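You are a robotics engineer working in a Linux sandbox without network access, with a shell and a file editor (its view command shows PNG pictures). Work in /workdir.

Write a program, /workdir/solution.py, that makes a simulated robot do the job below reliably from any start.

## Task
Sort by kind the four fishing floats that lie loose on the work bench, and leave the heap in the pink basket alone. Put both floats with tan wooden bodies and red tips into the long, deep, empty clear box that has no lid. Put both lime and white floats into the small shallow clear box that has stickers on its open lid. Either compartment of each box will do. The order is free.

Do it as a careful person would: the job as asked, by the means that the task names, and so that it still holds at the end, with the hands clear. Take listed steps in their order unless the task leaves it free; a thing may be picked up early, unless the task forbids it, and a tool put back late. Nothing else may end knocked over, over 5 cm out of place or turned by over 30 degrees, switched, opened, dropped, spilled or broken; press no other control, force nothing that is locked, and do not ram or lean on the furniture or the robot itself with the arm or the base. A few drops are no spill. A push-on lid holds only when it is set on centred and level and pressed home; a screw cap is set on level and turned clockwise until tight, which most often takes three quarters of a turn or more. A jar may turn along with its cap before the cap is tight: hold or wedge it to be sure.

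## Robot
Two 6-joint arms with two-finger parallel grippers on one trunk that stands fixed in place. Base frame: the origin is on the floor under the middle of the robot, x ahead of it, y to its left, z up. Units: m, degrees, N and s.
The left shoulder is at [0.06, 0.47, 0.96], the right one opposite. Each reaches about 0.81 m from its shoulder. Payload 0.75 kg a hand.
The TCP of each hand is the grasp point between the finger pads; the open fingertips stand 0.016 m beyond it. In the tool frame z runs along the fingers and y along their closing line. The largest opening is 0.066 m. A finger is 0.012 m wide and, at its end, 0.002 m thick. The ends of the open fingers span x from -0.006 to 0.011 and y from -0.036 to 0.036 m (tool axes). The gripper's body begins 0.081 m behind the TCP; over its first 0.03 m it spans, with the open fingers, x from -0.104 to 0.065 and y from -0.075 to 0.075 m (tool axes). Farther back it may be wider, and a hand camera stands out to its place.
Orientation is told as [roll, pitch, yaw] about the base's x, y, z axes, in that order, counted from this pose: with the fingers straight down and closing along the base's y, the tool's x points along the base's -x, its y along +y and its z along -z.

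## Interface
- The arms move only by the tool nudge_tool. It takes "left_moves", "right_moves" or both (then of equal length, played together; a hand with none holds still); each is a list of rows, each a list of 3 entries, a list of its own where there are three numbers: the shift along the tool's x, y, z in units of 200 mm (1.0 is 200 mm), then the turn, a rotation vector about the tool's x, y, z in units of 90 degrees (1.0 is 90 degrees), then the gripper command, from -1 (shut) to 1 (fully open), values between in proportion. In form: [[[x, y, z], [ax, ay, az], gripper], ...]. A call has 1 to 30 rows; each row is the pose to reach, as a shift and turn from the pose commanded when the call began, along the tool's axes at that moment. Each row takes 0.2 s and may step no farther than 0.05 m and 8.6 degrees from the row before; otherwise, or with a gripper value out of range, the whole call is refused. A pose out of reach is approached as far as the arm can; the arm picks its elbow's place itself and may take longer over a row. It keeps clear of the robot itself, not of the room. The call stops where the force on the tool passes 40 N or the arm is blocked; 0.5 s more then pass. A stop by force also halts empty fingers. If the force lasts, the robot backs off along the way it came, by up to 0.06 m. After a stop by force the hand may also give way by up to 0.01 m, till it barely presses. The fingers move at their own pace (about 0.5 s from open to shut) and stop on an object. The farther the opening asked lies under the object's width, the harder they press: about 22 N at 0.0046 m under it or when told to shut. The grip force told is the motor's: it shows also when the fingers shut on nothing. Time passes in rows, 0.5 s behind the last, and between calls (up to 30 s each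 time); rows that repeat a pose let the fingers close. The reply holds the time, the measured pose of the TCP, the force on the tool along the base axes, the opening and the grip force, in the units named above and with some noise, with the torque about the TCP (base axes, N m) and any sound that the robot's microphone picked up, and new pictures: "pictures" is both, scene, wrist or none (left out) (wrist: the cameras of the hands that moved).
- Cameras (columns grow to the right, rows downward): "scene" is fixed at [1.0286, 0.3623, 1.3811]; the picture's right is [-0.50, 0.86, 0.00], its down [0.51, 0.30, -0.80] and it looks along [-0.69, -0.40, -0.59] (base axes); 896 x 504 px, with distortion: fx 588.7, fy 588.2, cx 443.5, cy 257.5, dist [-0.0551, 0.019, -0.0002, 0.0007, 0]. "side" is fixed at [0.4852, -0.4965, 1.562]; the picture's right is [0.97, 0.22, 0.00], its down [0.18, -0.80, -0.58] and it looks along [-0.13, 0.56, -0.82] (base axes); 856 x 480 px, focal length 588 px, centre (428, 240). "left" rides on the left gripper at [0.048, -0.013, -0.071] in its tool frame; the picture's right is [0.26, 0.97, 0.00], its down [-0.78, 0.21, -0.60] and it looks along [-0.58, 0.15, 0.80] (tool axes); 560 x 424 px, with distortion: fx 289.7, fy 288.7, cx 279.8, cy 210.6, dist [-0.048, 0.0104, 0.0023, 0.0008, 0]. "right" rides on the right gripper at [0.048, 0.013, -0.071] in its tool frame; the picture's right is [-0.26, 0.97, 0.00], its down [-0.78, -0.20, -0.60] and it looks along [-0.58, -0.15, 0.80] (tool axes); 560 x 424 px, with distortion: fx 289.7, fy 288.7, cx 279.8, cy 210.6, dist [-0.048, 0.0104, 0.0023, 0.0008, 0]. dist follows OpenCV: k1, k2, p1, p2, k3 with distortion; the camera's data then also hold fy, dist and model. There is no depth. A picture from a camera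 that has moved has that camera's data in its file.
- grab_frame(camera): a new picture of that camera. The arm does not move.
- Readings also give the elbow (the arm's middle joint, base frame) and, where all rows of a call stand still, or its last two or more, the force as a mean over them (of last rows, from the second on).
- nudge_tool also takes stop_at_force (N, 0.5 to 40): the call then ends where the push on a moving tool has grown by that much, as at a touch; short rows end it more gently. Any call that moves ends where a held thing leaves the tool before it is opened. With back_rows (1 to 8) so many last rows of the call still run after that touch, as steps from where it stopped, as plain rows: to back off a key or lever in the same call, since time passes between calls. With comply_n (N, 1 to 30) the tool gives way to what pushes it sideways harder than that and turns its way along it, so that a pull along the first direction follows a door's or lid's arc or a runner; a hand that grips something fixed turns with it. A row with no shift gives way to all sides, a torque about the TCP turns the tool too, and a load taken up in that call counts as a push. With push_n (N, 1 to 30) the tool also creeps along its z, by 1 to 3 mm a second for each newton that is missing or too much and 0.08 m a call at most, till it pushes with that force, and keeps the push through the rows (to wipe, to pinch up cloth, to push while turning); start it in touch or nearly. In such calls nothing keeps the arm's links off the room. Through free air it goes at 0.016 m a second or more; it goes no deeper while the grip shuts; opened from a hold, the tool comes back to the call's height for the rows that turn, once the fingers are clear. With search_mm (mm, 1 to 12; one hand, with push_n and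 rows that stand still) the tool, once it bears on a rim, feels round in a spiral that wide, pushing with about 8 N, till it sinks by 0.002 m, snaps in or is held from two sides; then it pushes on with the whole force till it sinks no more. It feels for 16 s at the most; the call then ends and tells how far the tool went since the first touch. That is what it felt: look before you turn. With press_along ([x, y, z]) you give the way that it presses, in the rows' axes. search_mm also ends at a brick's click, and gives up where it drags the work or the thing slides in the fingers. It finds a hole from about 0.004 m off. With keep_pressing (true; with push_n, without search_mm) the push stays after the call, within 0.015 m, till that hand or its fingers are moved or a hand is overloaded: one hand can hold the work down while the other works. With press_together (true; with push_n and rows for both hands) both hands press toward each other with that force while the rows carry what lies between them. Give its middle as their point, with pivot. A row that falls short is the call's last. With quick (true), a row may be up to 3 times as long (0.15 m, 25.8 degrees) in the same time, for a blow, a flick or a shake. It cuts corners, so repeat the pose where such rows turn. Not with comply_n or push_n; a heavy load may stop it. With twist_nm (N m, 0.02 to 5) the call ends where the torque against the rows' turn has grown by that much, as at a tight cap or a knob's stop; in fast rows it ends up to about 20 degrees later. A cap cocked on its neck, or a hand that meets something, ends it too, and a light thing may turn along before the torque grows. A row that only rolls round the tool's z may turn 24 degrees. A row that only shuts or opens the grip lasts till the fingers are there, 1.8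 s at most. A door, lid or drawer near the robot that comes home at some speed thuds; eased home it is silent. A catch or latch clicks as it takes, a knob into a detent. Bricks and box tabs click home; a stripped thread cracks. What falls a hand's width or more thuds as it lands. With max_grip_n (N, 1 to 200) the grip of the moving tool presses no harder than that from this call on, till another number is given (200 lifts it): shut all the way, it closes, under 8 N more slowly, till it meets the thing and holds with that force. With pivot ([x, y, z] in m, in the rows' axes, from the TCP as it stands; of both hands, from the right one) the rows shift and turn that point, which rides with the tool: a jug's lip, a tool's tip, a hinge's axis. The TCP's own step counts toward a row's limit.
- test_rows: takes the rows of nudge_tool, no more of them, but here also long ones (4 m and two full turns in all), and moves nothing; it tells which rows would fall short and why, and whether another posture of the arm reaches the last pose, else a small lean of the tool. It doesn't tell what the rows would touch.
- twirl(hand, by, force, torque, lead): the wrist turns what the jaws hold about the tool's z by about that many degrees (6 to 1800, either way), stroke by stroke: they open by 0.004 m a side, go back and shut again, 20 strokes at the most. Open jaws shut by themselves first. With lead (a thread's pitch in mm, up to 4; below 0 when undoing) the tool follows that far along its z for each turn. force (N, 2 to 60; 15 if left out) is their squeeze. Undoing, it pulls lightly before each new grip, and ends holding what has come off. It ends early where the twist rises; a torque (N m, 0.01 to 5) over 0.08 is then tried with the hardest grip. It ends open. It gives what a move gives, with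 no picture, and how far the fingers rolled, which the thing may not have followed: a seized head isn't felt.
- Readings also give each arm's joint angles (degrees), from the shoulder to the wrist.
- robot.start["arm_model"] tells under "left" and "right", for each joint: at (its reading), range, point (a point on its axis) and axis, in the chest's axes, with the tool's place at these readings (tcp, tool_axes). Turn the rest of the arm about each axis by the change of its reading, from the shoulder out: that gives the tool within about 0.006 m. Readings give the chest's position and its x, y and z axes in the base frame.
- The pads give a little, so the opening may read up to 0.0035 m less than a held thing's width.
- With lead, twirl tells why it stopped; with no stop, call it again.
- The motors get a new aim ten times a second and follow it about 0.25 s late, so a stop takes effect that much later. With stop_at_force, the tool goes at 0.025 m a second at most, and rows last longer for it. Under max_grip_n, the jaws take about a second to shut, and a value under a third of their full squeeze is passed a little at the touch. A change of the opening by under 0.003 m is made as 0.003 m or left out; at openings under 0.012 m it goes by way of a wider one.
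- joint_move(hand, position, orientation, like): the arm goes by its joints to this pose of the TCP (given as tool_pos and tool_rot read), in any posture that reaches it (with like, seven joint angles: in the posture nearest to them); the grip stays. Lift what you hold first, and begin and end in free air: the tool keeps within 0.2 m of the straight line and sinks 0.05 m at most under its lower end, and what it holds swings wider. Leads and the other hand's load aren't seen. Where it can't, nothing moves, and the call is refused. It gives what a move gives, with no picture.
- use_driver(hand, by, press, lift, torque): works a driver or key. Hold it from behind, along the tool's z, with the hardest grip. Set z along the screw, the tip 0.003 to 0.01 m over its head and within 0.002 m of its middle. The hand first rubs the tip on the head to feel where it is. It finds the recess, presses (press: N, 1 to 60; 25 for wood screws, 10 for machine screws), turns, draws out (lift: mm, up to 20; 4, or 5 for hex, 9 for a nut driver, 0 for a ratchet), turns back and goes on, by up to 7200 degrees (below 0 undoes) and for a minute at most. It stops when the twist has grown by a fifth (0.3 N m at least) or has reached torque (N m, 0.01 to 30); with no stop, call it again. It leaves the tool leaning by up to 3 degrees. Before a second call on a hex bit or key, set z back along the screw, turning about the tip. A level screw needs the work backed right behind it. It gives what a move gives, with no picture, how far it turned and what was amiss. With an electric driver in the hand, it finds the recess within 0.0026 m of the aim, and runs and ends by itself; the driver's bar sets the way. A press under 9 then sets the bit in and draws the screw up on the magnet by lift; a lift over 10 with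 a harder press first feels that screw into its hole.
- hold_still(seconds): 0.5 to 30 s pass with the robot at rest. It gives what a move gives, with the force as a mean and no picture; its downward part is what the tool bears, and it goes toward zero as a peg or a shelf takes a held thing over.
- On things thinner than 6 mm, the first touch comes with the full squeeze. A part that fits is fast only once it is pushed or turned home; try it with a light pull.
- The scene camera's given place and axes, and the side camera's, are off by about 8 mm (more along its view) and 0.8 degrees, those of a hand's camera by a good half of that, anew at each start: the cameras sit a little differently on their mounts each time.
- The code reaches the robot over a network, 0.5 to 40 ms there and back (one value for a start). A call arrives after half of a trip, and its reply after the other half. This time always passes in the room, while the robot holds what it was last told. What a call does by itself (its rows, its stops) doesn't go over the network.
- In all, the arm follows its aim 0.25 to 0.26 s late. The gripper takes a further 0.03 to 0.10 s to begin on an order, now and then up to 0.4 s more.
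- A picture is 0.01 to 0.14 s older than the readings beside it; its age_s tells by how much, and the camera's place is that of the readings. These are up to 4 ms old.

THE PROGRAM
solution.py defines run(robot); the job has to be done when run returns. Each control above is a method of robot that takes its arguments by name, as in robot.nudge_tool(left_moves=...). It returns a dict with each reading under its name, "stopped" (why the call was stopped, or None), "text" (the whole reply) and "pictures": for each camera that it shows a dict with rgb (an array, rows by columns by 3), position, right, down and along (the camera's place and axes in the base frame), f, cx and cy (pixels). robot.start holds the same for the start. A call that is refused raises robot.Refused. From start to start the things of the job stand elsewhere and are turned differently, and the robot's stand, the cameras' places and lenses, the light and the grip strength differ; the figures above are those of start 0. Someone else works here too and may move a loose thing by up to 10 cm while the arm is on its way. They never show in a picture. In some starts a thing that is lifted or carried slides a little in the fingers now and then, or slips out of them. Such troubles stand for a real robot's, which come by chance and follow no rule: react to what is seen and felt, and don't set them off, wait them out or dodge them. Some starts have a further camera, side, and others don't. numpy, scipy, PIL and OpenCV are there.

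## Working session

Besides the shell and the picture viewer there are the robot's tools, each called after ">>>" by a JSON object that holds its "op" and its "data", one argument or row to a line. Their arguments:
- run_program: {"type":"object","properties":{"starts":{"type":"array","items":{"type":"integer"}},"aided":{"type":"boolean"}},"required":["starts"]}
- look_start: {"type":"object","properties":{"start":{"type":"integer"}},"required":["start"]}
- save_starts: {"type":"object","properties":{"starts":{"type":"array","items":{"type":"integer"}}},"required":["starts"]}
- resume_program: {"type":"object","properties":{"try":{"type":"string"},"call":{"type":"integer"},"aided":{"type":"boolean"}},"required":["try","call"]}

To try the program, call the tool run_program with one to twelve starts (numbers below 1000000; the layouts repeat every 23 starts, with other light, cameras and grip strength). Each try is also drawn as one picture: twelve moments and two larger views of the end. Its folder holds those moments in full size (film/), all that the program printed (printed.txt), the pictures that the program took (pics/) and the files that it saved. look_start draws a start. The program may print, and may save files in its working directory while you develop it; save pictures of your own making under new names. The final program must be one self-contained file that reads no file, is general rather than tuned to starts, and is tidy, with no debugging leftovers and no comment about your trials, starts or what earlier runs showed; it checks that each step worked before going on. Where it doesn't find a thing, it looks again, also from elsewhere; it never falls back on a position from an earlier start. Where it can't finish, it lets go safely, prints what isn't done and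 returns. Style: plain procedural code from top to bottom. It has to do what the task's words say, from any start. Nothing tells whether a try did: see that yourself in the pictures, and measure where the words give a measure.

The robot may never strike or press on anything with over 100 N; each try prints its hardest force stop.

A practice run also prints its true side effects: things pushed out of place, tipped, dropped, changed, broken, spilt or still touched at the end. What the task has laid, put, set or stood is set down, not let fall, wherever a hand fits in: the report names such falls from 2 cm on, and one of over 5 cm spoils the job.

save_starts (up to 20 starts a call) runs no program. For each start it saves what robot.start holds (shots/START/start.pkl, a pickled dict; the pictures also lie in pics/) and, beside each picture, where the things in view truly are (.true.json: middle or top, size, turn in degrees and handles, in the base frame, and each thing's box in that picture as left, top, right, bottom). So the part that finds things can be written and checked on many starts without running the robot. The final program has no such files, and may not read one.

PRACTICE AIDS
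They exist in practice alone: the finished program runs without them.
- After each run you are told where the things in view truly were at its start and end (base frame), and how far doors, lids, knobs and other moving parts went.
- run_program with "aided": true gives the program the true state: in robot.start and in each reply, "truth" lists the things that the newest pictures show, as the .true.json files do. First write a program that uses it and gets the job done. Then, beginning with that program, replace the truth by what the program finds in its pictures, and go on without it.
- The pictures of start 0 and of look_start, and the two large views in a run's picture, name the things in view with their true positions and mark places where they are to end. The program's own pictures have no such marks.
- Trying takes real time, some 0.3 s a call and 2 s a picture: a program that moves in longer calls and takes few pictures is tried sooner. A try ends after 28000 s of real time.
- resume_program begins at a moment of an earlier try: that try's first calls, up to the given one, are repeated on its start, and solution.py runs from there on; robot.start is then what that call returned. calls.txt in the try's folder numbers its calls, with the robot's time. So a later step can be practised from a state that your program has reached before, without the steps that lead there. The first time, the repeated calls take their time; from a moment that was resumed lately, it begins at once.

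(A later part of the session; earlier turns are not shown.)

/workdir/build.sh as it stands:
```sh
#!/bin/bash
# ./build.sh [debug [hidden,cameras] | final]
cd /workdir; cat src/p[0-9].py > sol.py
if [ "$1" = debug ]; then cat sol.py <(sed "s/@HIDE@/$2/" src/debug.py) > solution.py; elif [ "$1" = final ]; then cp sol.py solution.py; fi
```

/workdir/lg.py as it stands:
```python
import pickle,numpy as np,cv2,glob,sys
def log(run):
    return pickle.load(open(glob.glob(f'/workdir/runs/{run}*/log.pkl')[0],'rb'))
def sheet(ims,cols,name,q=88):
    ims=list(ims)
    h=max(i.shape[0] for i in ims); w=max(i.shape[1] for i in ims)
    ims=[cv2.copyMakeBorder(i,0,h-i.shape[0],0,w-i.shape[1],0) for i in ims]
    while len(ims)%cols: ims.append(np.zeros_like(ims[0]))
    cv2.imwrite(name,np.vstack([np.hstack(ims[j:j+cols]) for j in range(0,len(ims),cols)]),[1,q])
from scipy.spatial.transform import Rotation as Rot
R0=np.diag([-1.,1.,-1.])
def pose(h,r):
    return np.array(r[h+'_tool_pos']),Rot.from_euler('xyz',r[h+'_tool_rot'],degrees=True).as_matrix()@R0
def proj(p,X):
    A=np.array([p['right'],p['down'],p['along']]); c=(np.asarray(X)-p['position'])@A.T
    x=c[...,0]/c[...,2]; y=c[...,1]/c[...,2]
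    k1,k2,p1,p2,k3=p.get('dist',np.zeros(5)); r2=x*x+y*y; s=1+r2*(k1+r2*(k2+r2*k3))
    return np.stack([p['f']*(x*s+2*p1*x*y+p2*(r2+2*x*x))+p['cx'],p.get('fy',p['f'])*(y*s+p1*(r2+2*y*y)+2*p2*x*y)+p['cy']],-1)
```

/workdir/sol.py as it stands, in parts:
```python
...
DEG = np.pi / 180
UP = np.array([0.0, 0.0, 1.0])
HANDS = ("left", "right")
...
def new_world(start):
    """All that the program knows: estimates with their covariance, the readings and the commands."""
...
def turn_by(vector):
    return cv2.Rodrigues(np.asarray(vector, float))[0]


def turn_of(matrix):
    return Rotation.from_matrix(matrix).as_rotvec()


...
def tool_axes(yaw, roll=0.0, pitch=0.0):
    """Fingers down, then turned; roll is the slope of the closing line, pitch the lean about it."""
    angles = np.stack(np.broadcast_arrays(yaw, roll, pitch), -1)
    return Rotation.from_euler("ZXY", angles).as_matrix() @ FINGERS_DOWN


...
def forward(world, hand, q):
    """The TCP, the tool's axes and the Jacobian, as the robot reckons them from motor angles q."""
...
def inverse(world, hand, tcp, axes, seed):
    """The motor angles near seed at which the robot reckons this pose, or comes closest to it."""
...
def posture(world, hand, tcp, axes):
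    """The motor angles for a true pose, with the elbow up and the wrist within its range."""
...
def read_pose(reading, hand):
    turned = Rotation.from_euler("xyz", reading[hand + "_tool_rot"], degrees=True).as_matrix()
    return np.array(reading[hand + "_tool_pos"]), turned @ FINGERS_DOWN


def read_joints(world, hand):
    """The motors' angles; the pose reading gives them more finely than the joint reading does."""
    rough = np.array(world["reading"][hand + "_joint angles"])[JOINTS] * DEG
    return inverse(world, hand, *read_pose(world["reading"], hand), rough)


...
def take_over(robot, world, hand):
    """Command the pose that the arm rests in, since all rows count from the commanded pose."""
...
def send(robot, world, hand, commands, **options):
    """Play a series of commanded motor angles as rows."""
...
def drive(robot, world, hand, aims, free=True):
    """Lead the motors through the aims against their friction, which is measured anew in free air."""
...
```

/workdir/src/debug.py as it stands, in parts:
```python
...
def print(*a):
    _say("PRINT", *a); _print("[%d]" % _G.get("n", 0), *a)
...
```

```bash
cd /workdir && cat > fr1.py <<'EOF'
import sys,pickle,numpy as np
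from lg import log
import sol as S
from sol import DEG
np.set_printoptions(suppress=True,linewidth=220,precision=2)
def seq(run):
    L=log(run); st=L[0][2]
    st=dict(st); 
    w=S.new_world(st)
    cmd={}; out={'left':[],'right':[]}
    for n,(name,kw,r,_) in enumerate(L):
        w['reading']=r
        if name=='joint_move':
            h=kw['hand']; R=S.Rotation.from_euler('xyz',kw['orientation'],degrees=True).as_matrix()@S.FINGERS_DOWN
            cmd[h]=(np.array(kw['position']),R); q=S.read_joints(w,h)
            out[h].append(dict(n=n,cs=[S.inverse(w,h,*cmd[h],q)],q=q,F=r[h+'_contact_force'],t=r['t'],jm=True))
        if name=='nudge_tool':
            for h in S.HANDS:
                rows=kw.get(h+'_moves')
                if not rows: continue
                p,R=cmd[h]; q=S.read_joints(w,h); cs=[]; seed=out[h][-1]['cs'][-1]
                for row in rows:
                    pp=p+R@np.array(row[0])*.2; RR=R@S.turn_by(np.array(row[1])*np.pi/2)
                    seed=S.inverse(w,h,pp,RR,seed); cs.append(seed)
                cmd[h]=(pp,RR)
                out[h].append(dict(n=n,cs=cs,q=q,F=r[h+'_contact_force'],t=r['t'],jm=False))
    return w,out
if __name__=='__main__':
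    w,out=seq(sys.argv[1])
    for h in sys.argv[2:]:
        pq=None
        for e in out[h]:
            c=e['cs'][-1]
            if pq is not None:
                print('%3d r%2d'%(e['n'],len(e['cs'])),'q',(e['q']/DEG).round(0),'dc',(c-pc)/DEG,'dq',(e['q']-pq)/DEG,'lead',(c-e['q'])/DEG)
            pq=e['q'];pc=c
EOF
./build.sh; OMP_NUM_THREADS=1 python fr1.py 005 left | cut -c1-200
```

```text
  3 r13 q [ 11. -16. 117.  -0.  77.   0.] dc [-30.77 -25.43  30.29  -0.    -6.36 -41.21] dq [-30.39 -25.64  30.07   0.01  -6.32 -40.59] lead [-0.38 -1.3  -0.02 -0.   -0.18 -0.62]
  7 r18 q [34. 39. 44.  0. 95. -1.] dc [ 24.38  56.15 -74.07   0.15  18.82  -0.37] dq [ 23.7   55.06 -73.1    0.32  18.24  -0.87] lead [ 0.31 -0.21 -0.99 -0.17  0.4  -0.11]
  9 r15 q [ 26.  46.  41.   1.  83. -58.] dc [ -8.49   6.02  -2.26   1.31 -13.27 -57.47] dq [ -8.03   6.29  -2.9    0.99 -12.32 -57.27] lead [-0.15 -0.48 -0.35  0.16 -0.55 -0.31]
 11 r24 q [41. 46. 46. -1. 78. 50.] dc [ 15.45   0.87   3.8   -2.79  -4.69 108.85] dq [ 15.14   0.72   4.26  -2.61  -5.22 108.14] lead [ 0.17 -0.32 -0.8  -0.02 -0.02  0.39]
 12 r 4 q [42. 47. 44. -1. 79. 58.] dc [ 1.02  0.56 -0.67 -0.17  1.08  7.5 ] dq [ 1.    0.83 -1.18 -0.14  1.26  7.98] lead [ 0.19 -0.59 -0.29 -0.05 -0.21 -0.09]
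 14 r22 q [  9. -13. 116.   2.  82.   2.] dc [-34.12 -60.5   71.65   3.2    3.68 -56.68] dq [-33.86 -59.64  71.41   3.17   3.23 -56.57] lead [-0.07 -1.46 -0.05 -0.02  0.25 -0.19]
 23 r17 q [ 16.  36.  71.  14.  65. -43.] dc [  7.73  50.16 -45.64  12.44 -17.18 -44.66] dq [  7.57  48.79 -44.49  12.07 -17.18 -44.36] lead [ 0.09 -0.09 -1.2   0.35  0.24 -0.49]
 25 r16 q [ 22.  58.  45.  11.  68. -33.] dc [  5.81  21.76 -25.97  -2.47   2.68  10.06] dq [  5.85  21.82 -26.67  -2.51   2.8    9.78] lead [ 0.06 -0.16 -0.5   0.38  0.13 -0.21]
 27 r 4 q [ 22.  59.  47.  12.  66. -33.] dc [-0.2   0.39  2.57  0.11 -2.55 -0.19] dq [-0.01  0.76  1.84  0.41 -1.98 -0.41] lead [-0.14 -0.53  0.23  0.08 -0.44  0.02]
 28 r 3 q [ 22.  59.  48.  11.  65. -33.] dc [-0.03 -1.31  0.75 -0.39 -0.58  0.12] dq [-0.   -0.06  1.59 -0.22 -1.27  0.04] lead [-0.17 -1.78 -0.62 -0.09  0.25  0.1 ]
 29 r 3 q [ 22.  59.  47.  11.  65. -33.] dc [ 0.   -0.32 -1.44 -0.04  0.68  0.18] dq [-0.01  0.17 -1.08 -0.05  0.67  0.15] lead [-0.15 -2.28 -0.97 -0.08  0.26  0.12]
 30 r 3 q [ 22.  59.  48.  11.  65. -33.] dc [-0.    0.    1.44 -0.    0.    0.  ] dq [ 0.02 -0.01  1.14 -0.05 -0.02  0.03] lead [-0.17 -2.27 -0.67 -0.03  0.28  0.1 ]
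 31 r 3 q [ 22.  60.  47.  12.  64. -33.] dc [ 0.    3.08 -0.97  0.63 -2.36 -0.66] dq [-0.05  1.11 -0.95  0.17 -1.59 -0.36] lead [-0.13 -0.3  -0.69  0.43 -0.48 -0.2 ]
 32 r 3 q [ 22.  60.  48.  12.  63. -34.] dc [ 0.    0.49  1.24  0.06 -0.5  -0.11] dq [-0.11 -0.29  0.69  0.55 -1.03 -0.5 ] lead [-0.01  0.48 -0.14 -0.07  0.05  0.19]
 33 r 3 q [ 22.  60.  48.  12.  63. -34.] dc [ 0.   -1.44 -0.23  0.22 -0.14 -0.23] dq [-0.05  0.08 -0.11  0.17  0.13 -0.03] lead [ 0.04 -1.05 -0.26 -0.02 -0.22 -0.01]
 34 r 3 q [ 22.  60.  48.  12.  63. -34.] dc [0. 0. 0. 0. 0. 0.] dq [ 0.07 -0.06  0.18  0.08 -0.19 -0.1 ] lead [-0.03 -0.98 -0.44 -0.1  -0.03  0.09]
 35 r 5 q [ 22.  59.  46.  11.  67. -33.] dc [ 0.13 -3.13 -1.61 -1.03  4.37  1.3 ] dq [-0.03 -1.11 -1.61 -0.99  4.46  1.35] lead [ 0.14 -3.   -0.45 -0.15 -0.11  0.04]
 37 r18 q [37. 61. 36.  4. 55. -8.] dc [ 14.57   4.55 -10.97  -7.32 -12.78  24.43] dq [ 14.67   1.85 -10.23  -7.81 -12.72  24.63] lead [ 0.04 -0.3  -1.19  0.34 -0.17 -0.16]
 39 r 6 q [37. 61. 37.  2. 54. -8.] dc [ 0.33 -0.05  1.59 -1.65 -0.06  0.83] dq [ 0.26 -0.01  0.79 -1.23 -0.21  0.37] lead [ 0.11 -0.35 -0.39 -0.08 -0.01  0.3 ]
 40 r 3 q [37. 61. 36.  2. 54. -7.] dc [ 0.07  0.01 -1.44 -0.41  0.06  0.44] dq [ 0.08  0.14 -0.85 -0.59 -0.25  0.73] lead [ 0.1  -0.48 -0.99  0.1   0.3   0.01]
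 41 r 3 q [37. 60. 37.  2. 54. -8.] dc [-0.   -2.7   0.8   0.46 -0.   -0.5 ] dq [-0.02 -0.25  0.58  0.58  0.02 -0.56] lead [ 0.12 -2.93 -0.77 -0.02  0.27  0.06]
 42 r 3 q [37. 61. 37.  2. 53. -7.] dc [ 0.    3.41  1.03 -0.27 -1.67  0.2 ] dq [ 0.05  1.01  0.22 -0.46 -1.08  0.19] lead [ 0.06 -0.53  0.04  0.17 -0.31  0.06]
 43 r 3 q [37. 62. 38.  2. 51. -7.] dc [-0.18  0.81  0.72  0.3  -1.53 -0.  ] dq [-0.02  0.37  1.51  0.16 -2.06  0.1 ] lead [-0.1  -0.1  -0.75  0.31  0.22 -0.04]
 44 r 3 q [37. 63. 38.  2. 50. -7.] dc [-0.    0.92  0.51 -0.27 -1.42 -0.26] dq [-0.    1.33 -0.22  0.   -0.92 -0.04] lead [-0.1  -0.51 -0.03  0.04 -0.28 -0.26]
 45 r 3 q [37. 64. 39.  2. 48. -7.] dc [ 0.    1.02  0.31  0.02 -1.32 -0.02] dq [ 0.01  0.82  0.75  0.04 -1.58 -0.07] lead [-0.11 -0.32 -0.48  0.01 -0.03 -0.22]
 46 r 3 q [37. 65. 39.  2. 48. -7.] dc [-0.    0.7   0.01  0.01 -0.8  -0.  ] dq [ 0.01  0.71 -0.01 -0.02 -0.5  -0.01] lead [-0.11 -0.33 -0.46  0.04 -0.33 -0.21]
 47 r 3 q [37. 65. 39.  2. 47. -7.] dc [ 0.    0.48  0.1   0.01 -0.49  0.  ] dq [-0.01  0.39  0.05  0.07 -0.74 -0.06] lead [-0.1  -0.25 -0.41 -0.02 -0.08 -0.15]
 48 r 3 q [37. 65. 39.  2. 47. -7.] dc [ 0.    0.27 -0.    0.01 -0.26  0.  ] dq [ 0.02  0.24  0.07 -0.   -0.31  0.01] lead [-0.12 -0.22 -0.48 -0.01 -0.03 -0.16]
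 49 r 3 q [37. 65. 39.  2. 47. -7.] dc [0. 0. 0. 0. 0. 0.] dq [-0.02  0.15  0.04 -0.3  -0.02  0.  ] lead [-0.1  -0.36 -0.52  0.28 -0.01 -0.16]
 50 r10 q [37. 60. 35.  2. 56. -7.] dc [ 0.   -8.2  -4.47 -0.22  9.54  0.25] dq [-0.04 -5.42 -3.96  0.13  9.21  0.22] lead [-0.07 -3.15 -1.03 -0.07  0.31 -0.12]
 51 r 3 q [37. 60. 35.  2. 56. -7.] dc [0. 0. 0. 0. 0. 0.] dq [-0.01 -0.09 -0.34  0.02  0.24  0.  ] lead [-0.06 -3.05 -0.69 -0.09  0.08 -0.13]
 53 r24 q [  9. -14. 115.   2.  83.   2.] dc [-27.64 -72.34  80.29  -0.13  27.29   9.42] dq [-27.62 -74.1   79.69  -0.31  27.04   9.11] lead [-0.09 -1.29 -0.09  0.09  0.33  0.18]
 54 r 1 q [  9. -14. 115.   2.  83.   2.] dc [0. 0. 0. 0. 0. 0.] dq [-0.01 -0.06  0.06 -0.    0.   -0.01] lead [-0.07 -1.23 -0.15  0.09  0.33  0.19]
114 r19 q [45. 40. 61. -9. 80. 71.] dc [ 35.64  55.26 -54.13 -10.95  -3.25  69.22] dq [ 35.36  54.13 -53.22 -10.48  -3.36  69.17] lead [ 0.2  -0.1  -1.05 -0.37  0.44  0.23]
116 r13 q [38. 53. 54. -9. 74. 66.] dc [-6.39 12.8  -6.92 -0.21 -6.18 -5.5 ] dq [-6.16 12.96 -7.64 -0.05 -5.78 -5.5 ] lead [-0.03 -0.26 -0.33 -0.53  0.04  0.24]
118 r 4 q [ 39.  55.  54. -10.  72.  67.] dc [ 0.41  1.81 -0.77 -0.4  -1.93  0.98] dq [ 0.26  1.83 -0.22 -0.89 -1.99  0.93] lead [ 0.11 -0.28 -0.88 -0.05  0.1   0.28]
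119 r 3 q [39. 55. 54. -9. 72. 67.] dc [-0.24 -0.    0.71  0.62  0.4   0.05] dq [-0.03  0.02  0.26  0.57  0.05  0.39] lead [-0.1  -0.3  -0.43  0.01  0.45 -0.06]
120 r 3 q [39. 55. 53. -9. 73. 67.] dc [-0.   -1.05 -0.71 -0.62 -0.   -0.1 ] dq [-0.03  0.17 -0.73 -0.15  0.7  -0.06] lead [-0.07 -1.51 -0.41 -0.47 -0.25 -0.09]
121 r 3 q [ 39.  55.  54. -10.  71.  67.] dc [-0.    1.9   0.89  0.   -1.46  0.33] dq [ 0.    0.56  0.87 -0.43 -1.7   0.09] lead [-0.07 -0.17 -0.38 -0.04 -0.02  0.15]
122 r 3 q [39. 56. 54. -9. 71. 67.] dc [-0.    0.5   0.11  0.42 -0.61  0.13] dq [-0.04  0.67 -0.05  0.34 -0.62  0.31] lead [-0.02 -0.33 -0.21  0.03 -0.01 -0.04]
123 r 3 q [ 39.  56.  54. -10.  70.  68.] dc [ 0.    0.47  0.04 -0.61 -0.54  0.11] dq [ 0.17  0.03  0.31 -0.49 -0.29  0.32] lead [-0.2   0.11 -0.48 -0.09 -0.25 -0.25]
124 r 3 q [ 39.  56.  54. -10.  71.  68.] dc [-0.03  0.03 -0.    0.53 -0.03 -0.37] dq [ 0.01  0.09 -0.2  -0.03  0.2   0.  ] lead [-0.24  0.04 -0.28  0.48 -0.48 -0.62]
125 r 3 q [ 39.  56.  54. -10.  71.  67.] dc [ 0.26 -0.83 -0.46 -0.74  0.76  0.72] dq [-0.03  0.02 -0.2   0.2   0.23 -0.24] lead [ 0.06 -0.8  -0.55 -0.47  0.04  0.34]
126 r 3 q [ 39.  56.  54. -10.  71.  68.] dc [0. 0. 0. 0. 0. 0.] dq [ 0.04 -0.   -0.   -0.47  0.04  0.23] lead [ 0.02 -0.8  -0.54  0.   -0.    0.11]
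127 r 5 q [39. 55. 53. -9. 73. 67.] dc [-0.23 -3.07 -1.03  1.05  3.31 -1.48] dq [-0.01 -1.13 -0.33  0.76  2.63 -0.97] lead [-0.2  -2.74 -1.24  0.29  0.68 -0.39]
129 r24 q [37. 60. 35.  6. 58. -7.] dc [ -1.77   7.13 -17.66  15.35 -16.95 -72.97] dq [ -1.87   4.73 -17.94  15.58 -15.82 -73.18] lead [-0.1  -0.34 -0.96  0.05 -0.44 -0.18]
130 r 2 q [37. 60. 35.  6. 57. -9.] dc [-0.06  0.39 -0.43  0.45 -0.86 -2.17] dq [-0.01  0.49 -0.56  0.22 -0.71 -2.02] lead [-0.15 -0.44 -0.82  0.28 -0.59 -0.33]
132 r 5 q [37. 60. 37.  6. 55. -8.] dc [-0.07 -0.2   2.16 -0.3  -1.52  0.48] dq [-0.1  -0.06  1.88 -0.19 -1.97  0.29] lead [-0.12 -0.58 -0.54  0.18 -0.14 -0.13]
133 r 3 q [37. 61. 37.  7. 54. -9.] dc [ 0.    0.61  1.04  0.18 -1.43 -0.21] dq [-0.04  0.52  0.48  0.57 -1.14 -0.38] lead [-0.08 -0.48  0.02 -0.21 -0.44  0.03]
134 r24 q [36. 49. 51. -3. 79. 86.] dc [ -0.38 -14.67  13.84  -9.75  25.92  94.75] dq [ -0.29 -12.13  13.71  -9.94  25.3   94.51] lead [-0.17 -3.02  0.15 -0.02  0.18  0.28]
135 r 3 q [36. 48. 52. -4. 80. 91.] dc [-0.   -0.43  0.74 -0.46  1.04  4.71] dq [-0.02 -0.47  0.8  -0.28  1.34  4.84] lead [-0.15 -2.99  0.09 -0.21 -0.13  0.15]
137 r 5 q [36. 48. 53. -3. 78. 91.] dc [-0.1   2.73  1.11  0.93 -1.68  0.79] dq [-0.12 -0.14  1.7   0.69 -2.12  0.83] lead [-0.12 -0.11 -0.5   0.04  0.31  0.11]
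138 r 3 q [36. 49. 54. -3. 77. 91.] dc [ 0.    0.6   0.33 -0.53 -1.07  0.08] dq [-0.08  0.69  0.14 -0.11 -0.93 -0.01] lead [-0.05 -0.2  -0.31 -0.38  0.17  0.2 ]
139 r 5 q [35. 50. 56. -0. 73. 91.] dc [-0.93  1.52  2.24  3.35 -4.36 -1.07] dq [-0.76  1.73  1.87  2.55 -3.96 -0.69] lead [-0.21 -0.41  0.06  0.42 -0.24 -0.18]
141 r 5 q [35. 52. 55.  1. 73. 89.] dc [-0.2   1.37 -0.24  0.48 -0.36 -1.46] dq [-0.36  1.27 -0.05  0.95 -0.41 -1.63] lead [-0.05 -0.31 -0.13 -0.04 -0.19 -0.02]
142 r 3 q [35. 53. 56. -0. 71. 90.] dc [ 0.32  1.07  0.33 -0.64 -1.43  0.34] dq [ 0.24  1.01  0.52 -0.73 -1.73  0.56] lead [ 0.04 -0.25 -0.32  0.05  0.12 -0.24]
143 r 3 q [35. 54. 56.  1. 70. 89.] dc [-0.16  0.92  0.37  0.61 -1.29 -0.1 ] dq [-0.01  1.    0.07  0.74 -1.06 -0.25] lead [-0.12 -0.32 -0.01 -0.08 -0.11 -0.08]
144 r 3 q [35. 54. 56.  0. 70. 89.] dc [ 0.    0.48  0.15 -0.63 -0.63  0.02] dq [-0.09  0.74 -0.01 -0.32 -0.04 -0.08] lead [-0.03 -0.58  0.14 -0.39 -0.71  0.02]
145 r 3 q [35. 54. 57. -0. 69. 89.] dc [-0.    0.46  0.11 -0.01 -0.57  0.14] dq [ 0.01 -0.03  0.76 -0.31 -1.34  0.02] lead [-0.04 -0.1  -0.51 -0.09  0.07  0.15]
146 r 3 q [35. 54. 57. -0. 69. 89.] dc [0. 0. 0. 0. 0. 0.] dq [-0.   -0.    0.01 -0.11 -0.    0.04] lead [-0.04 -0.1  -0.52  0.02  0.07  0.11]
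147 r11 q [35. 48. 51.  0. 81. 89.] dc [-0.   -9.27 -6.    0.49 11.87 -0.43] dq [-0.01 -6.41 -5.75  0.52 11.77 -0.13] lead [-0.03 -2.96 -0.77 -0.    0.18 -0.2 ]
148 r 3 q [35. 48. 51.  0. 81. 89.] dc [0. 0. 0. 0. 0. 0.] dq [-0.04  0.   -0.26 -0.    0.25 -0.04] lead [ 0.02 -2.96 -0.51 -0.   -0.08 -0.16]
149 r21 q [  9. -14. 114.   2.  84.   2.] dc [-26.27 -60.48  64.16   1.4    3.14 -86.96] dq [-26.14 -61.89  63.5    1.36   2.97 -86.88] lead [-0.11 -1.54  0.14  0.04  0.1  -0.24]
152 r22 q [39. 48. 44.  1. 91. 95.] dc [ 30.25  63.22 -71.33  -0.69   7.37  92.45] dq [ 29.98  61.85 -69.96  -0.59   7.15  92.13] lead [ 0.17 -0.18 -1.23 -0.05  0.32  0.08]
154 r12 q [35. 54. 51.  2. 79. 88.] dc [ -4.4    5.88   7.62   0.52 -12.74  -6.02] dq [ -4.14   5.9    6.7    0.39 -12.38  -6.09] lead [-0.1  -0.19 -0.31  0.08 -0.03  0.15]
156 r 4 q [35. 56. 51.  2. 77. 89.] dc [ 0.36  1.91 -1.18  0.06 -1.96  0.14] dq [ 0.13  1.94 -0.51  0.04 -2.13  0.19] lead [ 0.13 -0.22 -0.97  0.1   0.14  0.1 ]
157 r 3 q [35. 56. 51.  2. 76. 89.] dc [ 0.    0.01  0.9   0.    0.36 -0.  ] dq [ 0.04 -0.08  0.42 -0.   -0.04  0.03] lead [ 0.09 -0.13 -0.49  0.1   0.54  0.07]
158 r 3 q [35. 57. 51.  2. 76. 89.] dc [ 0.    0.87  0.18 -0.   -1.43  0.  ] dq [ 0.    1.38 -0.17 -0.01 -0.32 -0.03] lead [ 0.09 -0.64 -0.15  0.11 -0.58  0.09]
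159 r 3 q [35. 57. 52.  2. 74. 89.] dc [-0.    0.45  0.13  0.   -0.59 -0.  ] dq [-0.03 -0.18  0.84  0.03 -1.66 -0.05] lead [ 0.12 -0.01 -0.85  0.09  0.49  0.15]
160 r 3 q [35. 57. 51.  2. 75. 89.] dc [ 0.    0.45  0.1  -0.   -0.56  0.01] dq [ 0.03  0.37 -0.48  0.    0.31  0.13] lead [ 0.08  0.07 -0.27  0.09 -0.38  0.02]
161 r 3 q [35. 57. 51.  2. 75. 89.] dc [-0.07 -0.95 -0.59 -0.06  0.6   0.1 ] dq [-0.01  0.15 -0.38  0.1   0.33 -0.03] lead [ 0.02 -1.03 -0.48 -0.07 -0.1   0.15]
162 r 3 q [35. 57. 51.  2. 75. 89.] dc [0. 0. 0. 0. 0. 0.] dq [ 0.02 -0.07  0.13 -0.11 -0.16 -0.05] lead [ 0.   -0.96 -0.61  0.03  0.06  0.21]
163 r 5 q [35. 56. 50.  2. 78. 89.] dc [-0.15 -3.12 -1.28  0.    3.44  0.  ] dq [-0.02 -1.03 -1.23  0.06  3.46  0.02] lead [-0.13 -3.05 -0.65 -0.03  0.05  0.18]
165 r24 q [36. 57. 37.  6. 69. 22.] dc [  1.08   3.64 -12.82   4.84 -10.14 -67.61] dq [  0.83   0.93 -12.53   4.56  -9.81 -66.86] lead [ 0.12 -0.34 -0.95  0.25 -0.28 -0.57]
166 r 9 q [36. 60. 35.  8. 58. -8.] dc [  0.33   2.9   -2.42   2.14 -10.31 -29.99] dq [  0.28   2.93  -2.46   2.18 -10.35 -30.14] lead [ 0.17 -0.37 -0.91  0.21 -0.24 -0.42]
168 r 5 q [36. 60. 36.  9. 57. -9.] dc [ 0.1  -0.16  1.6   0.27 -1.63 -0.46] dq [ 0.15  0.09  1.02  0.36 -1.75 -0.62] lead [ 0.12 -0.62 -0.33  0.12 -0.13 -0.26]
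169 r 3 q [36. 60. 38.  9. 54. -9.] dc [-0.27  0.42  1.47  0.12 -1.85 -0.17] dq [-0.01 -0.06  1.99  0.12 -2.11 -0.52] lead [-0.14 -0.14 -0.86  0.12  0.14  0.09]
170 r 3 q [ 36.  61.  39.   9.  53. -10.] dc [-0.    0.71  0.91  0.19 -1.61 -0.29] dq [-0.02  0.76  0.91  0.35 -1.66 -0.09] lead [-0.11 -0.19 -0.87 -0.04  0.19 -0.1 ]
171 r 3 q [ 36.  62.  39.   9.  51. -10.] dc [ 0.    0.82  0.69  0.19 -1.5  -0.28] dq [ 0.03  1.1  -0.01 -0.03 -1.29 -0.19] lead [-0.14 -0.46 -0.17  0.18 -0.02 -0.19]
172 r 3 q [ 36.  63.  40.   9.  50. -10.] dc [ 0.    0.93  0.48  0.19 -1.4  -0.27] dq [-0.    0.67  0.99  0.35 -1.62 -0.43] lead [-0.14 -0.2  -0.67  0.03  0.2  -0.03]
173 r 3 q [ 36.  64.  40.  10.  49. -10.] dc [-0.    0.83  0.25  0.16 -1.08 -0.22] dq [-0.    0.97  0.19  0.06 -0.97 -0.08] lead [-0.14 -0.34 -0.61  0.13  0.1  -0.17]
174 r 3 q [ 36.  64.  39.  10.  49. -11.] dc [-0.    0.45 -0.52  0.04 -0.52 -0.  ] dq [-0.03  0.53 -0.66  0.31 -0.32 -0.35] lead [-0.11 -0.42 -0.47 -0.15 -0.11  0.18]
175 r 3 q [ 36.  64.  39.  10.  48. -11.] dc [ 0.12 -1.41 -0.16  0.18  0.07 -0.26] dq [ 0.01  0.06 -0.03  0.02 -0.13 -0.02] lead [ 0.   -1.89 -0.6   0.01  0.1  -0.06]
176 r 3 q [ 36.  64.  39.  10.  49. -11.] dc [0. 0. 0. 0. 0. 0.] dq [-0.02 -0.08  0.15 -0.1   0.13 -0.03] lead [ 0.02 -1.81 -0.75  0.11 -0.03 -0.03]
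177 r 9 q [36. 60. 34.  9. 57. -9.] dc [ 0.   -5.52 -4.68 -1.27  8.8   1.77] dq [-0.02 -4.08 -4.71 -1.16  8.88  1.73] lead [ 0.04 -3.26 -0.72  0.   -0.11  0.  ]
178 r 3 q [36. 60. 34.  9. 58. -9.] dc [0. 0. 0. 0. 0. 0.] dq [ 0.01 -0.02 -0.28  0.02  0.31 -0.06] lead [ 0.03 -3.23 -0.44 -0.02 -0.42  0.06]
180 r24 q [  9. -15. 114.   2.  83.   2.] dc [-27.45 -72.74  80.34  -7.29  26.56  11.04] dq [-27.31 -74.73  80.11  -7.12  25.71  11.1 ] lead [-0.11 -1.23 -0.2  -0.19  0.43 -0.  ]
181 r 1 q [  9. -15. 114.   2.  84.   2.] dc [0. 0. 0. 0. 0. 0.] dq [-0.05  0.03 -0.02  0.    0.19 -0.05] lead [-0.06 -1.26 -0.18 -0.2   0.24  0.05]
184 r18 q [33. 44. 44.  1. 90.  3.] dc [ 23.98  59.12 -70.48   0.12   5.98   0.31] dq [ 23.78  58.48 -70.35  -0.35   6.36   0.76] lead [ 0.15 -0.63 -0.31  0.27 -0.13 -0.4 ]
186 r17 q [41. 45. 44. -1. 82. 71.] dc [ 8.11  1.23 -0.18 -2.41 -7.92 68.37] dq [ 8.12  1.2  -0.17 -2.17 -7.61 68.01] lead [ 0.13 -0.6  -0.32  0.02 -0.44 -0.04]
188 r21 q [  9. -12. 114.   2.  84.   2.] dc [-32.08 -58.33  70.52   2.55   2.14 -68.81] dq [-31.92 -57.58  70.37   2.69   1.28 -68.81] lead [-0.02 -1.35 -0.17 -0.12  0.41 -0.04]
```

```bash
cd /workdir && cat > fr2.py <<'EOF'
import sys,numpy as np
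from lg import log
import sol as S
from sol import DEG
np.set_printoptions(suppress=True,linewidth=220,precision=3)
L=log('005'); w=S.new_world(L[0][2])
D=[];P=[]
for n,(name,kw,r,_) in enumerate(L):
    if 'left_tool_pos' not in r: continue
    w['reading']=r
    for h in S.HANDS:
        q=S.read_joints(w,h)/DEG; j=np.array(r[h+'_joint angles'])[S.JOINTS]
        D.append(q-j)
        p,R,_=S.forward(w,h,j*DEG); p2,R2=S.read_pose(r,h); P.append(np.r_[(p2-p)*1000,S.turn_of(R2@R.T)/DEG])
        if h=='right' and 24<n<40: print(n,name,r[h+'_tool_pos'],r[h+'_tool_rot'],j,q)
D=np.array(D);print(D.mean(0),D.std(0),abs(D).max(0)); P=np.array(P); print(P.mean(0),P.std(0))
print(L[33][2]['text'])
print({k:(v if k!='pictures' else list(v)) for k,v in L[24][2].items() if k!='truth'})
EOF
OMP_NUM_THREADS=1 python fr2.py | cut -c1-1200
```

```text
25 nudge_tool [0.3058, -0.4034, 1.0001] [-2.8, -1.2, 22.0] [ 17.3 -19.4 121.6  -2.8  76.5  -4.1] [ 17.277 -19.397 121.54   -2.772  76.494  -4.116]
27 nudge_tool [0.3058, -0.4034, 1.0001] [-2.8, -1.2, 22.0] [ 17.3 -19.4 121.6  -2.8  76.5  -4.1] [ 17.277 -19.397 121.54   -2.772  76.494  -4.116]
28 nudge_tool [0.3058, -0.4034, 1.0001] [-2.8, -1.2, 22.0] [ 17.3 -19.4 121.6  -2.8  76.5  -4.1] [ 17.277 -19.397 121.54   -2.772  76.494  -4.116]
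29 nudge_tool [0.3058, -0.4034, 1.0001] [-2.8, -1.2, 22.0] [ 17.3 -19.4 121.6  -2.8  76.5  -4.1] [ 17.277 -19.397 121.54   -2.772  76.494  -4.116]
30 nudge_tool [0.3058, -0.4034, 1.0001] [-2.8, -1.2, 22.0] [ 17.3 -19.4 121.6  -2.8  76.5  -4.1] [ 17.277 -19.397 121.54   -2.772  76.494  -4.116]
31 nudge_tool [0.3058, -0.4034, 1.0001] [-2.8, -1.2, 22.0] [ 17.3 -19.4 121.6  -2.8  76.5  -4.1] [ 17.277 -19.397 121.54   -2.772  76.494  -4.116]
32 nudge_tool [0.3058, -0.4034, 1.0001] [-2.8, -1.2, 22.0] [ 17.3 -19.4 121.6  -2.8  76.5  -4.1] [ 17.277 -19.397 121.54   -2.772  76.494  -4.116]
33 nudge_tool [0.3058, -0.4034, 1.0001] [-2.8, -1.2, 22.0] [ 17.3 -19.4 121.6  -2.8  76.5  -4.1] [ 17.277 -19.397 121.54   -2.772  76.494  -4.116]
34 nudge_tool [0.3057, -0.4034, 1.0002] [-2.8, -1.2, 22.0] [ 17.2 -19.4 121.6  -2.8  76.5  -4.1] [ 17.284 -19.42  121.539  -2.771  76.517  -4.111]
35 nudge_tool [0.3057, -0.4034, 1.0002] [-2.8, -1.2, 22.0] [ 17.2 -19.4 121.6  -2.8  76.5  -4.1] [ 17.284 -19.42  121.539  -2.771  76.517  -4.111]
37 nudge_tool [0.3057, -0.4034, 1.0002] [-2.8, -1.2, 22.0] [ 17.2 -19.4 121.6  -2.8  76.5  -4.1] [ 17.284 -19.42  121.539  -2.771  76.517  -4.111]
39 nudge_tool [0.3057, -0.4034, 1.0002] [-2.8, -1.2, 22.0] [ 17.2 -19.4 121.6  -2.8  76.5  -4.1] [ 17.284 -19.42  121.539  -2.771  76.517  -4.111]
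[-0.023  0.012 -0.038 -0.007  0.011  0.013] [0.042 0.064 0.075 0.042 0.069 0.053] [0.121 0.162 0.346 0.123 0.264 0.136]
[ 0.203  0.103  0.135  0.003 -0.019 -0.015] [0.237 0.276 0.315 0.042 0.064 0.073]
t: 76.3
left_tool_pos: [0.6111, 0.2086, 0.7746]
left_tool_rot: [-4.9, -13.9, -50.4]
left_contact_force: [5.2, -2.5, 4.2]
left_torque: [-0.03, 0.22, -0.06]
left_width: 0.0302
left_grasp_force: 0.4
left_joint angles: [21.8, 59.9, 0.0, 47.8, 12.2, 63.0, -33.9]
left_elbow: [0.3291, 0.362, 1.0591]
right_tool_pos: [0.3058, -0.4034, 1.0001]
right_tool_rot: [-2.8, -1.2, 22.0]
right_contact_force: [10.9, 3.6, 2.1]
right_torque: [-0.13, 0.08, -0.05]
right_width: 0.0659
right_grasp_force: 0.0
right_joint angles: [17.3, -19.4, 0.0, 121.6, -2.8, 76.5, -4.1]
right_elbow: [0.0179, -0.483, 1.263]
left joints allow a turn about the tool's z of: [140.0, -210.0]
chest position: [-0.0002, -0.0001, 0.9598]
chest axes: [[1.0, 0.0, 0.0002], [0.0, 1.0, 0.0], [-0.0002, 0.0, 1.0]]
{'stopped': None, 'text': 'taken', 'taken': '', 'pictures': ['left']}
```

```bash
cd /workdir && cat > fr3.py <<'EOF'
import sys,numpy as np
from lg import log
import sol as S
from sol import DEG
np.set_printoptions(suppress=True,linewidth=220,precision=2)
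L=log(sys.argv[1]); w=S.new_world(L[0][2])
ref={}
for n,(name,kw,r,_) in enumerate(L):
    if 'left_tool_pos' in r: w['reading']=r
    for h in S.HANDS:
        if h in r['pictures']:
            p=r['pictures'][h]; t,A=S.read_pose(w['reading'],h)
            R=S.Rotation.from_matrix(np.array([p['right'],p['down'],p['along']]).T).as_matrix()
            c=(np.array(p['position'])-t)@A; Rl=A.T@R
            ref.setdefault(h,(c,Rl))
            print(n,h,(c-ref[h][0])*1000,S.turn_of(Rl@ref[h][1].T)/DEG,p.get('age_s'))
print({k:v for k,v in p.items() if k!='rgb'})
EOF
OMP_NUM_THREADS=1 python fr3.py 005 | cut -c1-600
```

```text
0 left [0. 0. 0.] [0. 0. 0.] 0.019
0 right [0. 0. 0.] [0. 0. 0.] 0.015
8 left [ 0.12 -0.56  0.17] [ 0.05 -0.06  0.04] 0.015
10 left [-0.16 -0.44  0.27] [ 0.07 -0.01  0.04] 0.038
13 left [ 0.12 -0.27  0.  ] [ 0.09 -0.04  0.04] 0.023
16 right [ 0.42  0.07 -0.26] [-0.07 -0.02 -0.05] 0.033
18 right [ 0.21  0.05 -0.2 ] [-0.03  0.    0.02] 0.023
21 right [ 0.09 -0.15  0.1 ] [0.01 0.02 0.02] 0.028
24 left [ 0.39 -0.37 -0.15] [0.09 0.03 0.02] 0.04
26 left [ 0.03 -0.32 -0.11] [0.09 0.07 0.01] 0.021
36 left [ 0.07 -0.53  0.2 ] [0.05 0.01 0.03] 0.023
38 left [ 0.14 -0.27 -0.07] [ 0.14 -0.    0.  ] 0.032
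52 left [-0.01 -0.49  0.05] [0.07 0.01 0.  ] 0.035
58 right [ 0.21  0.36 -0.07] [0.07 0.02 0.05] 0.02
60 right [ 0.41 -0.19  0.15] [-0.   -0.06  0.  ] 0.043
71 right [ 0.24  0.23 -0.04] [ 0.07 -0.06  0.02] 0.019
73 right [ 0.17 -0.01  0.08] [-0.03 -0.01  0.03] 0.029
83 right [ 0.36  0.26 -0.18] [ 0.03 -0.05 -0.01] 0.015
88 right [0.52 0.06 0.11] [-0.05 -0.02  0.02] 0.039
90 right [ 0.28  0.1  -0.02] [ 0.   -0.02 -0.01] 0.014
98 right [0.11 0.09 0.05] [-0.03  0.02  0.03] 0.024
101 right [ 0.3  -0.42 -0.36] [-0.06  0.01 -0.  ] 0.044
110 right [ 0.17  0.01 -0.17] [-0.08  0.01  0.06] 0.021
115 left [-0.04 -0.4   0.1 ] [ 0.08 -0.05  0.  ] 0.016
117 left [-0.02 -0.17  0.02] [ 0.05 -0.02  0.07] 0.023
128 left [ 0.1  -0.7  -0.12] [ 0.08 -0.05  0.04] 0.034
131 left [-0.09 -0.1   0.03] [ 0.1  -0.02  0.02] 0.031
136 left [-0.07 -0.2  -0.07] [ 0.01 -0.03 -0.  ] 0.037
140 left [-0.02 -0.5  -0.16] [ 0.02 -0.08 -0.02] 0.024
153 left [ 0.23 -0.39 -0.03] [ 0.07 -0.11  0.05] 0.034
155 left [-0.1  -0.19  0.12] [ 0.02 -0.07  0.06] 0.042
164 left [ 0.04 -0.4   0.32] [ 0.01 -0.09  0.06] 0.032
167 left [-0.04 -0.41  0.06] [0.08 0.01 0.05] 0.021
179 left [-0.08 -0.09  0.21] [ 0.12 -0.    0.  ] 0.017
185 left [ 0.55 -0.23 -0.11] [ 0.06 -0.06  0.07] 0.045
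187 left [ 0.18 -0.35  0.01] [ 0.05 -0.07  0.04] 0.018
190 right [ 0.29  0.15 -0.26] [-0.07  0.02 -0.03] 0.024
{'position': array([ 0.33, -0.24,  1.03]), 'right': array([-0.5 ,  0.87, -0.04]), 'down': array([0.67, 0.41, 0.63]), 'along': array([ 0.56,  0.29, -0.78]), 'f': 289.7, 'cx': 279.8, 'cy': 210.6, 'fy': 288.7, 'dist': array([-0.05,  0.01,  0.  ,  0.  ,  0.  ]), 'model': 'radial', 'age_s': 0.024}
```

```bash
cd /workdir
cat > exp_jit.py <<'EOF'

def run(robot):
    world = new_world(robot.start)
    h = "left"
    for hand in HANDS: take_over(robot, world, hand)
    arm = world["arm"][h]
    arm["friction"] = np.array([[-0.13, -3.0, -0.8, -0.1, -0.1, -0.1], [0.13, -0.3, -0.35, 0.1, 0.15, 0.1]]) * DEG
    axes = tool_axes(-0.5, 0, -0.25)
    p = np.array([0.58, 0.25, 0.95])
    def show(tag):
        q = read_joints(world, h); c = arm["command"]
        print(tag, np.round((forward(world, h, q)[0] - forward(world, h, c)[0]) * 1000, 1), np.round((c - q) / DEG, 2), world["reading"][h + "_contact_force"])
    def go(p, n=8):
        q0 = read_joints(world, h); q1 = posture(world, h, p, axes)
        drive(robot, world, h, list(np.linspace(q0, q1, n + 1)[1:]), free=False)
    go(p + UP * .03, 14); go(p); show("arrive")
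    for k in range(6):
        send(robot, world, h, [arm["command"]]); show("still1")
    for k in range(4):
        send(robot, world, h, [arm["command"]] * 6); show("still6")
    for k in range(3):
        world["reading"] = robot.hold_still(seconds=1.0); show("hold")
    lead = np.array([0, -0.3, -0.5, 0, 0, 0]) * DEG
    for k in range(10):
        p = p - UP * .004
        q = posture(world, h, p, axes) + lead
        send(robot, world, h, [q]); show("step4")
    for k in range(6):
        p = p - UP * .006
        q = posture(world, h, p, axes) + lead
        send(robot, world, h, list(np.linspace(arm["command"], q, 7)[1:])); show("slow6")
    for k in range(6):
        p = p - UP * .004
        q = posture(world, h, p, axes) + lead
        send(robot, world, h, [q], stop_at_force=39); show("saf4")
EOF
cat sol.py exp_jit.py > solution.py
```

```text
(no output)
```

>>> {"op": "run_program", "data": {
  "starts": [0],
  "aided": true
}}

```text
start 0: the program ran to its end; ended at 46 s after 39 calls; force stops 0; side effects: none; picture: runs/006_start0/film.png
truly, at the start (base frame, m): wooden float middle [0.609, 0.201, 0.766], turned -57.0 degrees; deep sorting box middle [0.622, 0.085, 0.791], turned -135.0 degrees; wooden float middle [0.513, 0.127, 0.766], turned 22.0 degrees; large lime float middle [0.383, -0.02, 0.767], turned -83.0 degrees; labelled sorting box middle [0.44, -0.168, 0.775], turned -30.0 degrees; large lime float middle [0.325, 0.014, 0.767], turned 9.0 degrees; labelled sorting box lid middle [0.486, -0.088, 0.785], turned to 179.4 degrees (shut 0.0, open 182.0); white jar lid middle [0.654, -0.046, 0.767], turned -135.0 degrees
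truly, at the end (base frame, m): wooden float middle [0.609, 0.201, 0.766], turned -57.0 degrees; deep sorting box middle [0.622, 0.085, 0.791], turned -135.0 degrees; wooden float middle [0.513, 0.127, 0.766], turned 22.0 degrees; large lime float middle [0.383, -0.02, 0.767], turned -83.0 degrees; labelled sorting box middle [0.44, -0.168, 0.775], turned -30.0 degrees; large lime float middle [0.325, 0.014, 0.767], turned 9.0 degrees; red jar lid middle [0.728, 0.021, 0.767], turned -135.0 degrees; white jar lid middle [0.654, -0.046, 0.767], turned -135.0 degrees; mobile phone middle [0.87, 0.182, 0.764], turned -129.0 degrees; labelled sorting box lid middle [0.486, -0.088, 0.785], turned to 179.4 degrees (shut 0.0, open 182.0); scale tare button middle [0.731, -0.116, 0.779], slid to -0.0 (shut 0.0, open 0.002); swivel box lid middle [0.932, 0.06, 0.8], turned to -0.0 degrees (shut 0.0, open 182.0); swivel bag middle [0.906, 0.025, 0.775], turned -47.0 degrees; swivel box middle [0.932, 0.06, 0.777], turned -132.0 degrees; white bottle cap middle [0.983, 0.219, 0.766], turned -135.0 degrees; swivel bag middle [0.962, 0.093, 0.774], turned -40.0 degrees
truly, parts that move: labelled sorting box lid turns from 0 (shut) to 182 (open) degrees: 179.4 at the start, 179.4 to 179.4 on the way, 179.4 at the end; swivel box lid turns from 0 (shut) to 182 (open) degrees: -0 at the start, -0 to -0 on the way, -0 at the end; scale tare button slides from 0 (shut) to 2 (open) mm: -0 at the start, -0 to -0 on the way, -0 at the end
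, 6.5]
still1 [-1.7 -0.7 -2.8] [-0.07 -0.46  0.41 -0.18 -0.84  0.06] [2.5, -2.0, 6.7]
still1 [-1.7 -0.7 -2.8] [-0.07 -0.46  0.41 -0.18 -0.84  0.06] [2.8, -1.8, 6.6]
still1 [-1.7 -0.7 -2.8] [-0.07 -0.46  0.41 -0.18 -0.84  0.06] [3.3, -1.7, 6.7]
still6 [-1.7 -0.7 -2.8] [-0.07 -0.46  0.41 -0.18 -0.84  0.06] [3.6, -1.9, 6.7]
still6 [-1.7 -0.7 -2.8] [-0.07 -0.46  0.41 -0.18 -0.84  0.06] [4.0, -2.4, 6.3]
still6 [-1.7 -0.7 -2.8] [-0.07 -0.46  0.41 -0.18 -0.84  0.06] [3.1, -1.2, 6.5]
still6 [-1.7 -0.7 -2.8] [-0.07 -0.46  0.41 -0.18 -0.84  0.06] [2.7, -1.7, 5.5]
hold [-1.7 -0.7 -2.8] [-0.07 -0.46  0.41 -0.18 -0.84  0.06] [3.3, -1.6, 4.9]
hold [-1.7 -0.7 -2.8] [-0.07 -0.46  0.41 -0.18 -0.84  0.06] [2.3, -2.1, 5.4]
hold [-1.7 -0.7 -2.8] [-0.07 -0.46  0.41 -0.18 -0.84  0.06] [2.3, -1.4, 5.9]
step4 [-0.4  0.4 -2.8] [ 0.06 -0.62  0.66 -0.12 -0.89  0.13] [3.4, -0.6, 5.7]
step4 [-0.5  0.5 -2.8] [ 0.03 -0.56  0.57 -0.01 -0.84  0.06] [3.4, -1.2, 6.0]
step4 [-0.8  0.6 -2.6] [ 0.02 -0.49  0.49  0.02 -0.82 -0.05] [2.5, -1.2, 5.9]
step4 [-1.1  0.7 -2.5] [ 0.03 -0.32  0.21  0.   -0.6  -0.04] [3.5, -0.5, 6.4]
step4 [-0.7  0.7 -3.8] [ 0.03 -0.55  0.37  0.01 -0.64 -0.04] [3.5, -1.3, 5.4]
step4 [-0.7  0.8 -3.2] [ 0.04 -0.51  0.42  0.01 -0.73 -0.03] [3.2, -0.3, 6.2]
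step4 [-1.5  1.1 -3.7] [ 0.04 -0.35  0.04  0.01 -0.51 -0.02] [2.8, -1.2, 5.8]
step4 [-0.6  0.9 -3.2] [ 0.07 -0.46  0.3  -0.01 -0.57  0.  ] [3.4, -0.9, 5.4]
step4 [-1.2  0.8 -1.9] [ 0.03 -0.29  0.27  0.03 -0.7  -0.15] [3.9, 0.2, 5.9]
step4 [-0.8  1.1 -2.6] [ 0.07 -0.44  0.42  0.04 -0.8  -0.11] [3.2, -2.1, 5.9]
slow6 [-1.3  1.1 -3.4] [ 0.05 -0.32  0.04  0.03 -0.44 -0.13] [2.9, -0.7, 5.3]
slow6 [-0.7  0.9 -3.4] [ 0.05 -0.53  0.4   0.04 -0.69 -0.14] [-0.3, 0.6, 6.4]
slow6 [-0.9  1.1 -3.6] [ 0.08 -0.43  0.17 -0.01 -0.47  0.02] [2.5, -2.2, 5.4]
slow6 [-1.1  1.3 -3.7] [ 0.08 -0.46  0.23  0.01 -0.59  0.01] [3.1, -1.4, 4.9]
slow6 [-0.6  1.1 -3.1] [ 0.04 -0.46  0.33  0.12 -0.58 -0.08] [3.6, -0.6, 6.1]
slow6 [-0.9  1.1 -3.8] [ 0.03 -0.51  0.31  0.14 -0.61 -0.1 ] [3.0, -0.8, 5.9]
saf4 [-1.3  1.2 -3.6] [ 0.02 -0.47  0.3   0.16 -0.73 -0.13] [-0.7, 0.0, 5.1]
saf4 [-0.9  1.  -3.3] [ 0.03 -0.43  0.25  0.13 -0.53 -0.1 ] [3.2, -1.7, 6.2]
saf4 [-1.3  1.6 -3.5] [ 0.06 -0.38  0.15  0.13 -0.57 -0.08] [2.1, -0.1, 5.5]
saf4 [-1.5  1.7 -2.9] [ 0.07 -0.31  0.13  0.13 -0.63 -0.07] [3.2, -0.7, 6.3]
saf4 [-0.9  1.  -3.4] [ 0.02 -0.44  0.26  0.13 -0.53 -0.11] [2.9, -2.0, 6.8]
saf4 [-1.4  1.5 -3.4] [ 0.05 -0.37  0.13  0.14 -0.57 -0.09] [2.0, -0.5, 5.6]
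```

```bash
cd /workdir && cat > exp_jit.py <<'EOF'

def run(robot):
    world = new_world(robot.start)
    h = "left"
    for hand in HANDS: take_over(robot, world, hand)
    arm = world["arm"][h]
    out = open("out.txt", "w")
    arm["friction"] = np.array([[-0.13, -3.0, -0.9, -0.1, -0.5, -0.1], [0.13, -0.3, 0.25, 0.1, 0.4, 0.1]]) * DEG
    def show(tag):
        q = read_joints(world, h); c = arm["command"]
        print(tag, np.round(q / DEG), np.round((forward(world, h, q)[0] - forward(world, h, c)[0]) * 1000, 1), np.round((c - q) / DEG, 2), file=out, flush=True)
    def go(p, n=8):
        q0 = read_joints(world, h); q1 = posture(world, h, p, axes)
        drive(robot, world, h, list(np.linspace(q0, q1, n + 1)[1:]), free=False)
    lead = np.array([0, -0.3, 0.25, 0, -0.5, 0]) * DEG
    axes = tool_axes(-0.5, 0, -0.25)
    for tag, p0, opening, kind in (("rep", [0.58, 0.25, 0.92], .066, 3), ("part", [0.58, 0.25, 0.92], .03, 1), ("far1", [0.66, 0.25, 0.90], .066, 1), ("far3", [0.66, 0.25, 0.90], .066, 3), ("big3", [0.60, 0.25, 0.96], .066, 4)):
        p = np.array(p0); arm["opening"] = opening
        go(p + UP * .03, 14); go(p); show("arrive")
        for k in range(7):
            p = p - UP * (.005 if kind < 4 else .012)
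            q = posture(world, h, p, axes) + lead
            send(robot, world, h, [q] if kind == 1 else [(q + arm["command"]) / 2, q, q]); show(tag)
EOF
cat sol.py exp_jit.py > solution.py
```

```text
(no output)
```

>>> {"op": "run_program", "data": {
  "starts": [0],
  "aided": true
}}

```text
start 0: the program ran to its end; ended at 66 s after 47 calls; force stops 0; side effects: none; picture: runs/007_start0/film.png
truly, at the start (base frame, m): wooden float middle [0.609, 0.201, 0.766], turned -57.0 degrees; deep sorting box middle [0.622, 0.085, 0.791], turned -135.0 degrees; wooden float middle [0.513, 0.127, 0.766], turned 22.0 degrees; large lime float middle [0.383, -0.02, 0.767], turned -83.0 degrees; labelled sorting box middle [0.44, -0.168, 0.775], turned -30.0 degrees; large lime float middle [0.325, 0.014, 0.767], turned 9.0 degrees; labelled sorting box lid middle [0.486, -0.088, 0.785], turned to 179.4 degrees (shut 0.0, open 182.0); white jar lid middle [0.654, -0.046, 0.767], turned -135.0 degrees
truly, at the end (base frame, m): wooden float middle [0.609, 0.201, 0.766], turned -57.0 degrees; deep sorting box middle [0.622, 0.085, 0.791], turned -135.0 degrees; wooden float middle [0.513, 0.127, 0.766], turned 22.0 degrees; large lime float middle [0.383, -0.02, 0.767], turned -83.0 degrees; labelled sorting box middle [0.44, -0.168, 0.775], turned -30.0 degrees; large lime float middle [0.325, 0.014, 0.767], turned 9.0 degrees; red jar lid middle [0.728, 0.021, 0.767], turned -135.0 degrees; mobile phone middle [0.87, 0.182, 0.764], turned -129.0 degrees; white jar lid middle [0.654, -0.046, 0.767], turned -135.0 degrees; labelled sorting box lid middle [0.486, -0.088, 0.785], turned to 179.4 degrees (shut 0.0, open 182.0); swivel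 box lid middle [0.932, 0.06, 0.8], turned to -0.0 degrees (shut 0.0, open 182.0); swivel bag middle [0.906, 0.025, 0.775], turned -47.0 degrees; scale tare button middle [0.731, -0.116, 0.779], slid to -0.0 (shut 0.0, open 0.002); swivel box middle [0.932, 0.06, 0.777], turned -132.0 degrees; white bottle cap middle [0.983, 0.219, 0.766], turned -135.0 degrees; swivel bag middle [0.962, 0.093, 0.774], turned -40.0 degrees
truly, parts that move: labelled sorting box lid turns from 0 (shut) to 182 (open) degrees: 179.4 at the start, 179.4 to 179.4 on the way, 179.4 at the end; scale tare button slides from 0 (shut) to 2 (open) mm: -0 at the start, -0 to -0 on the way, -0 at the end; swivel box lid turns from 0 (shut) to 182 (open) degrees: -0 at the start, -0 to -0 on the way, -0 at the end
```

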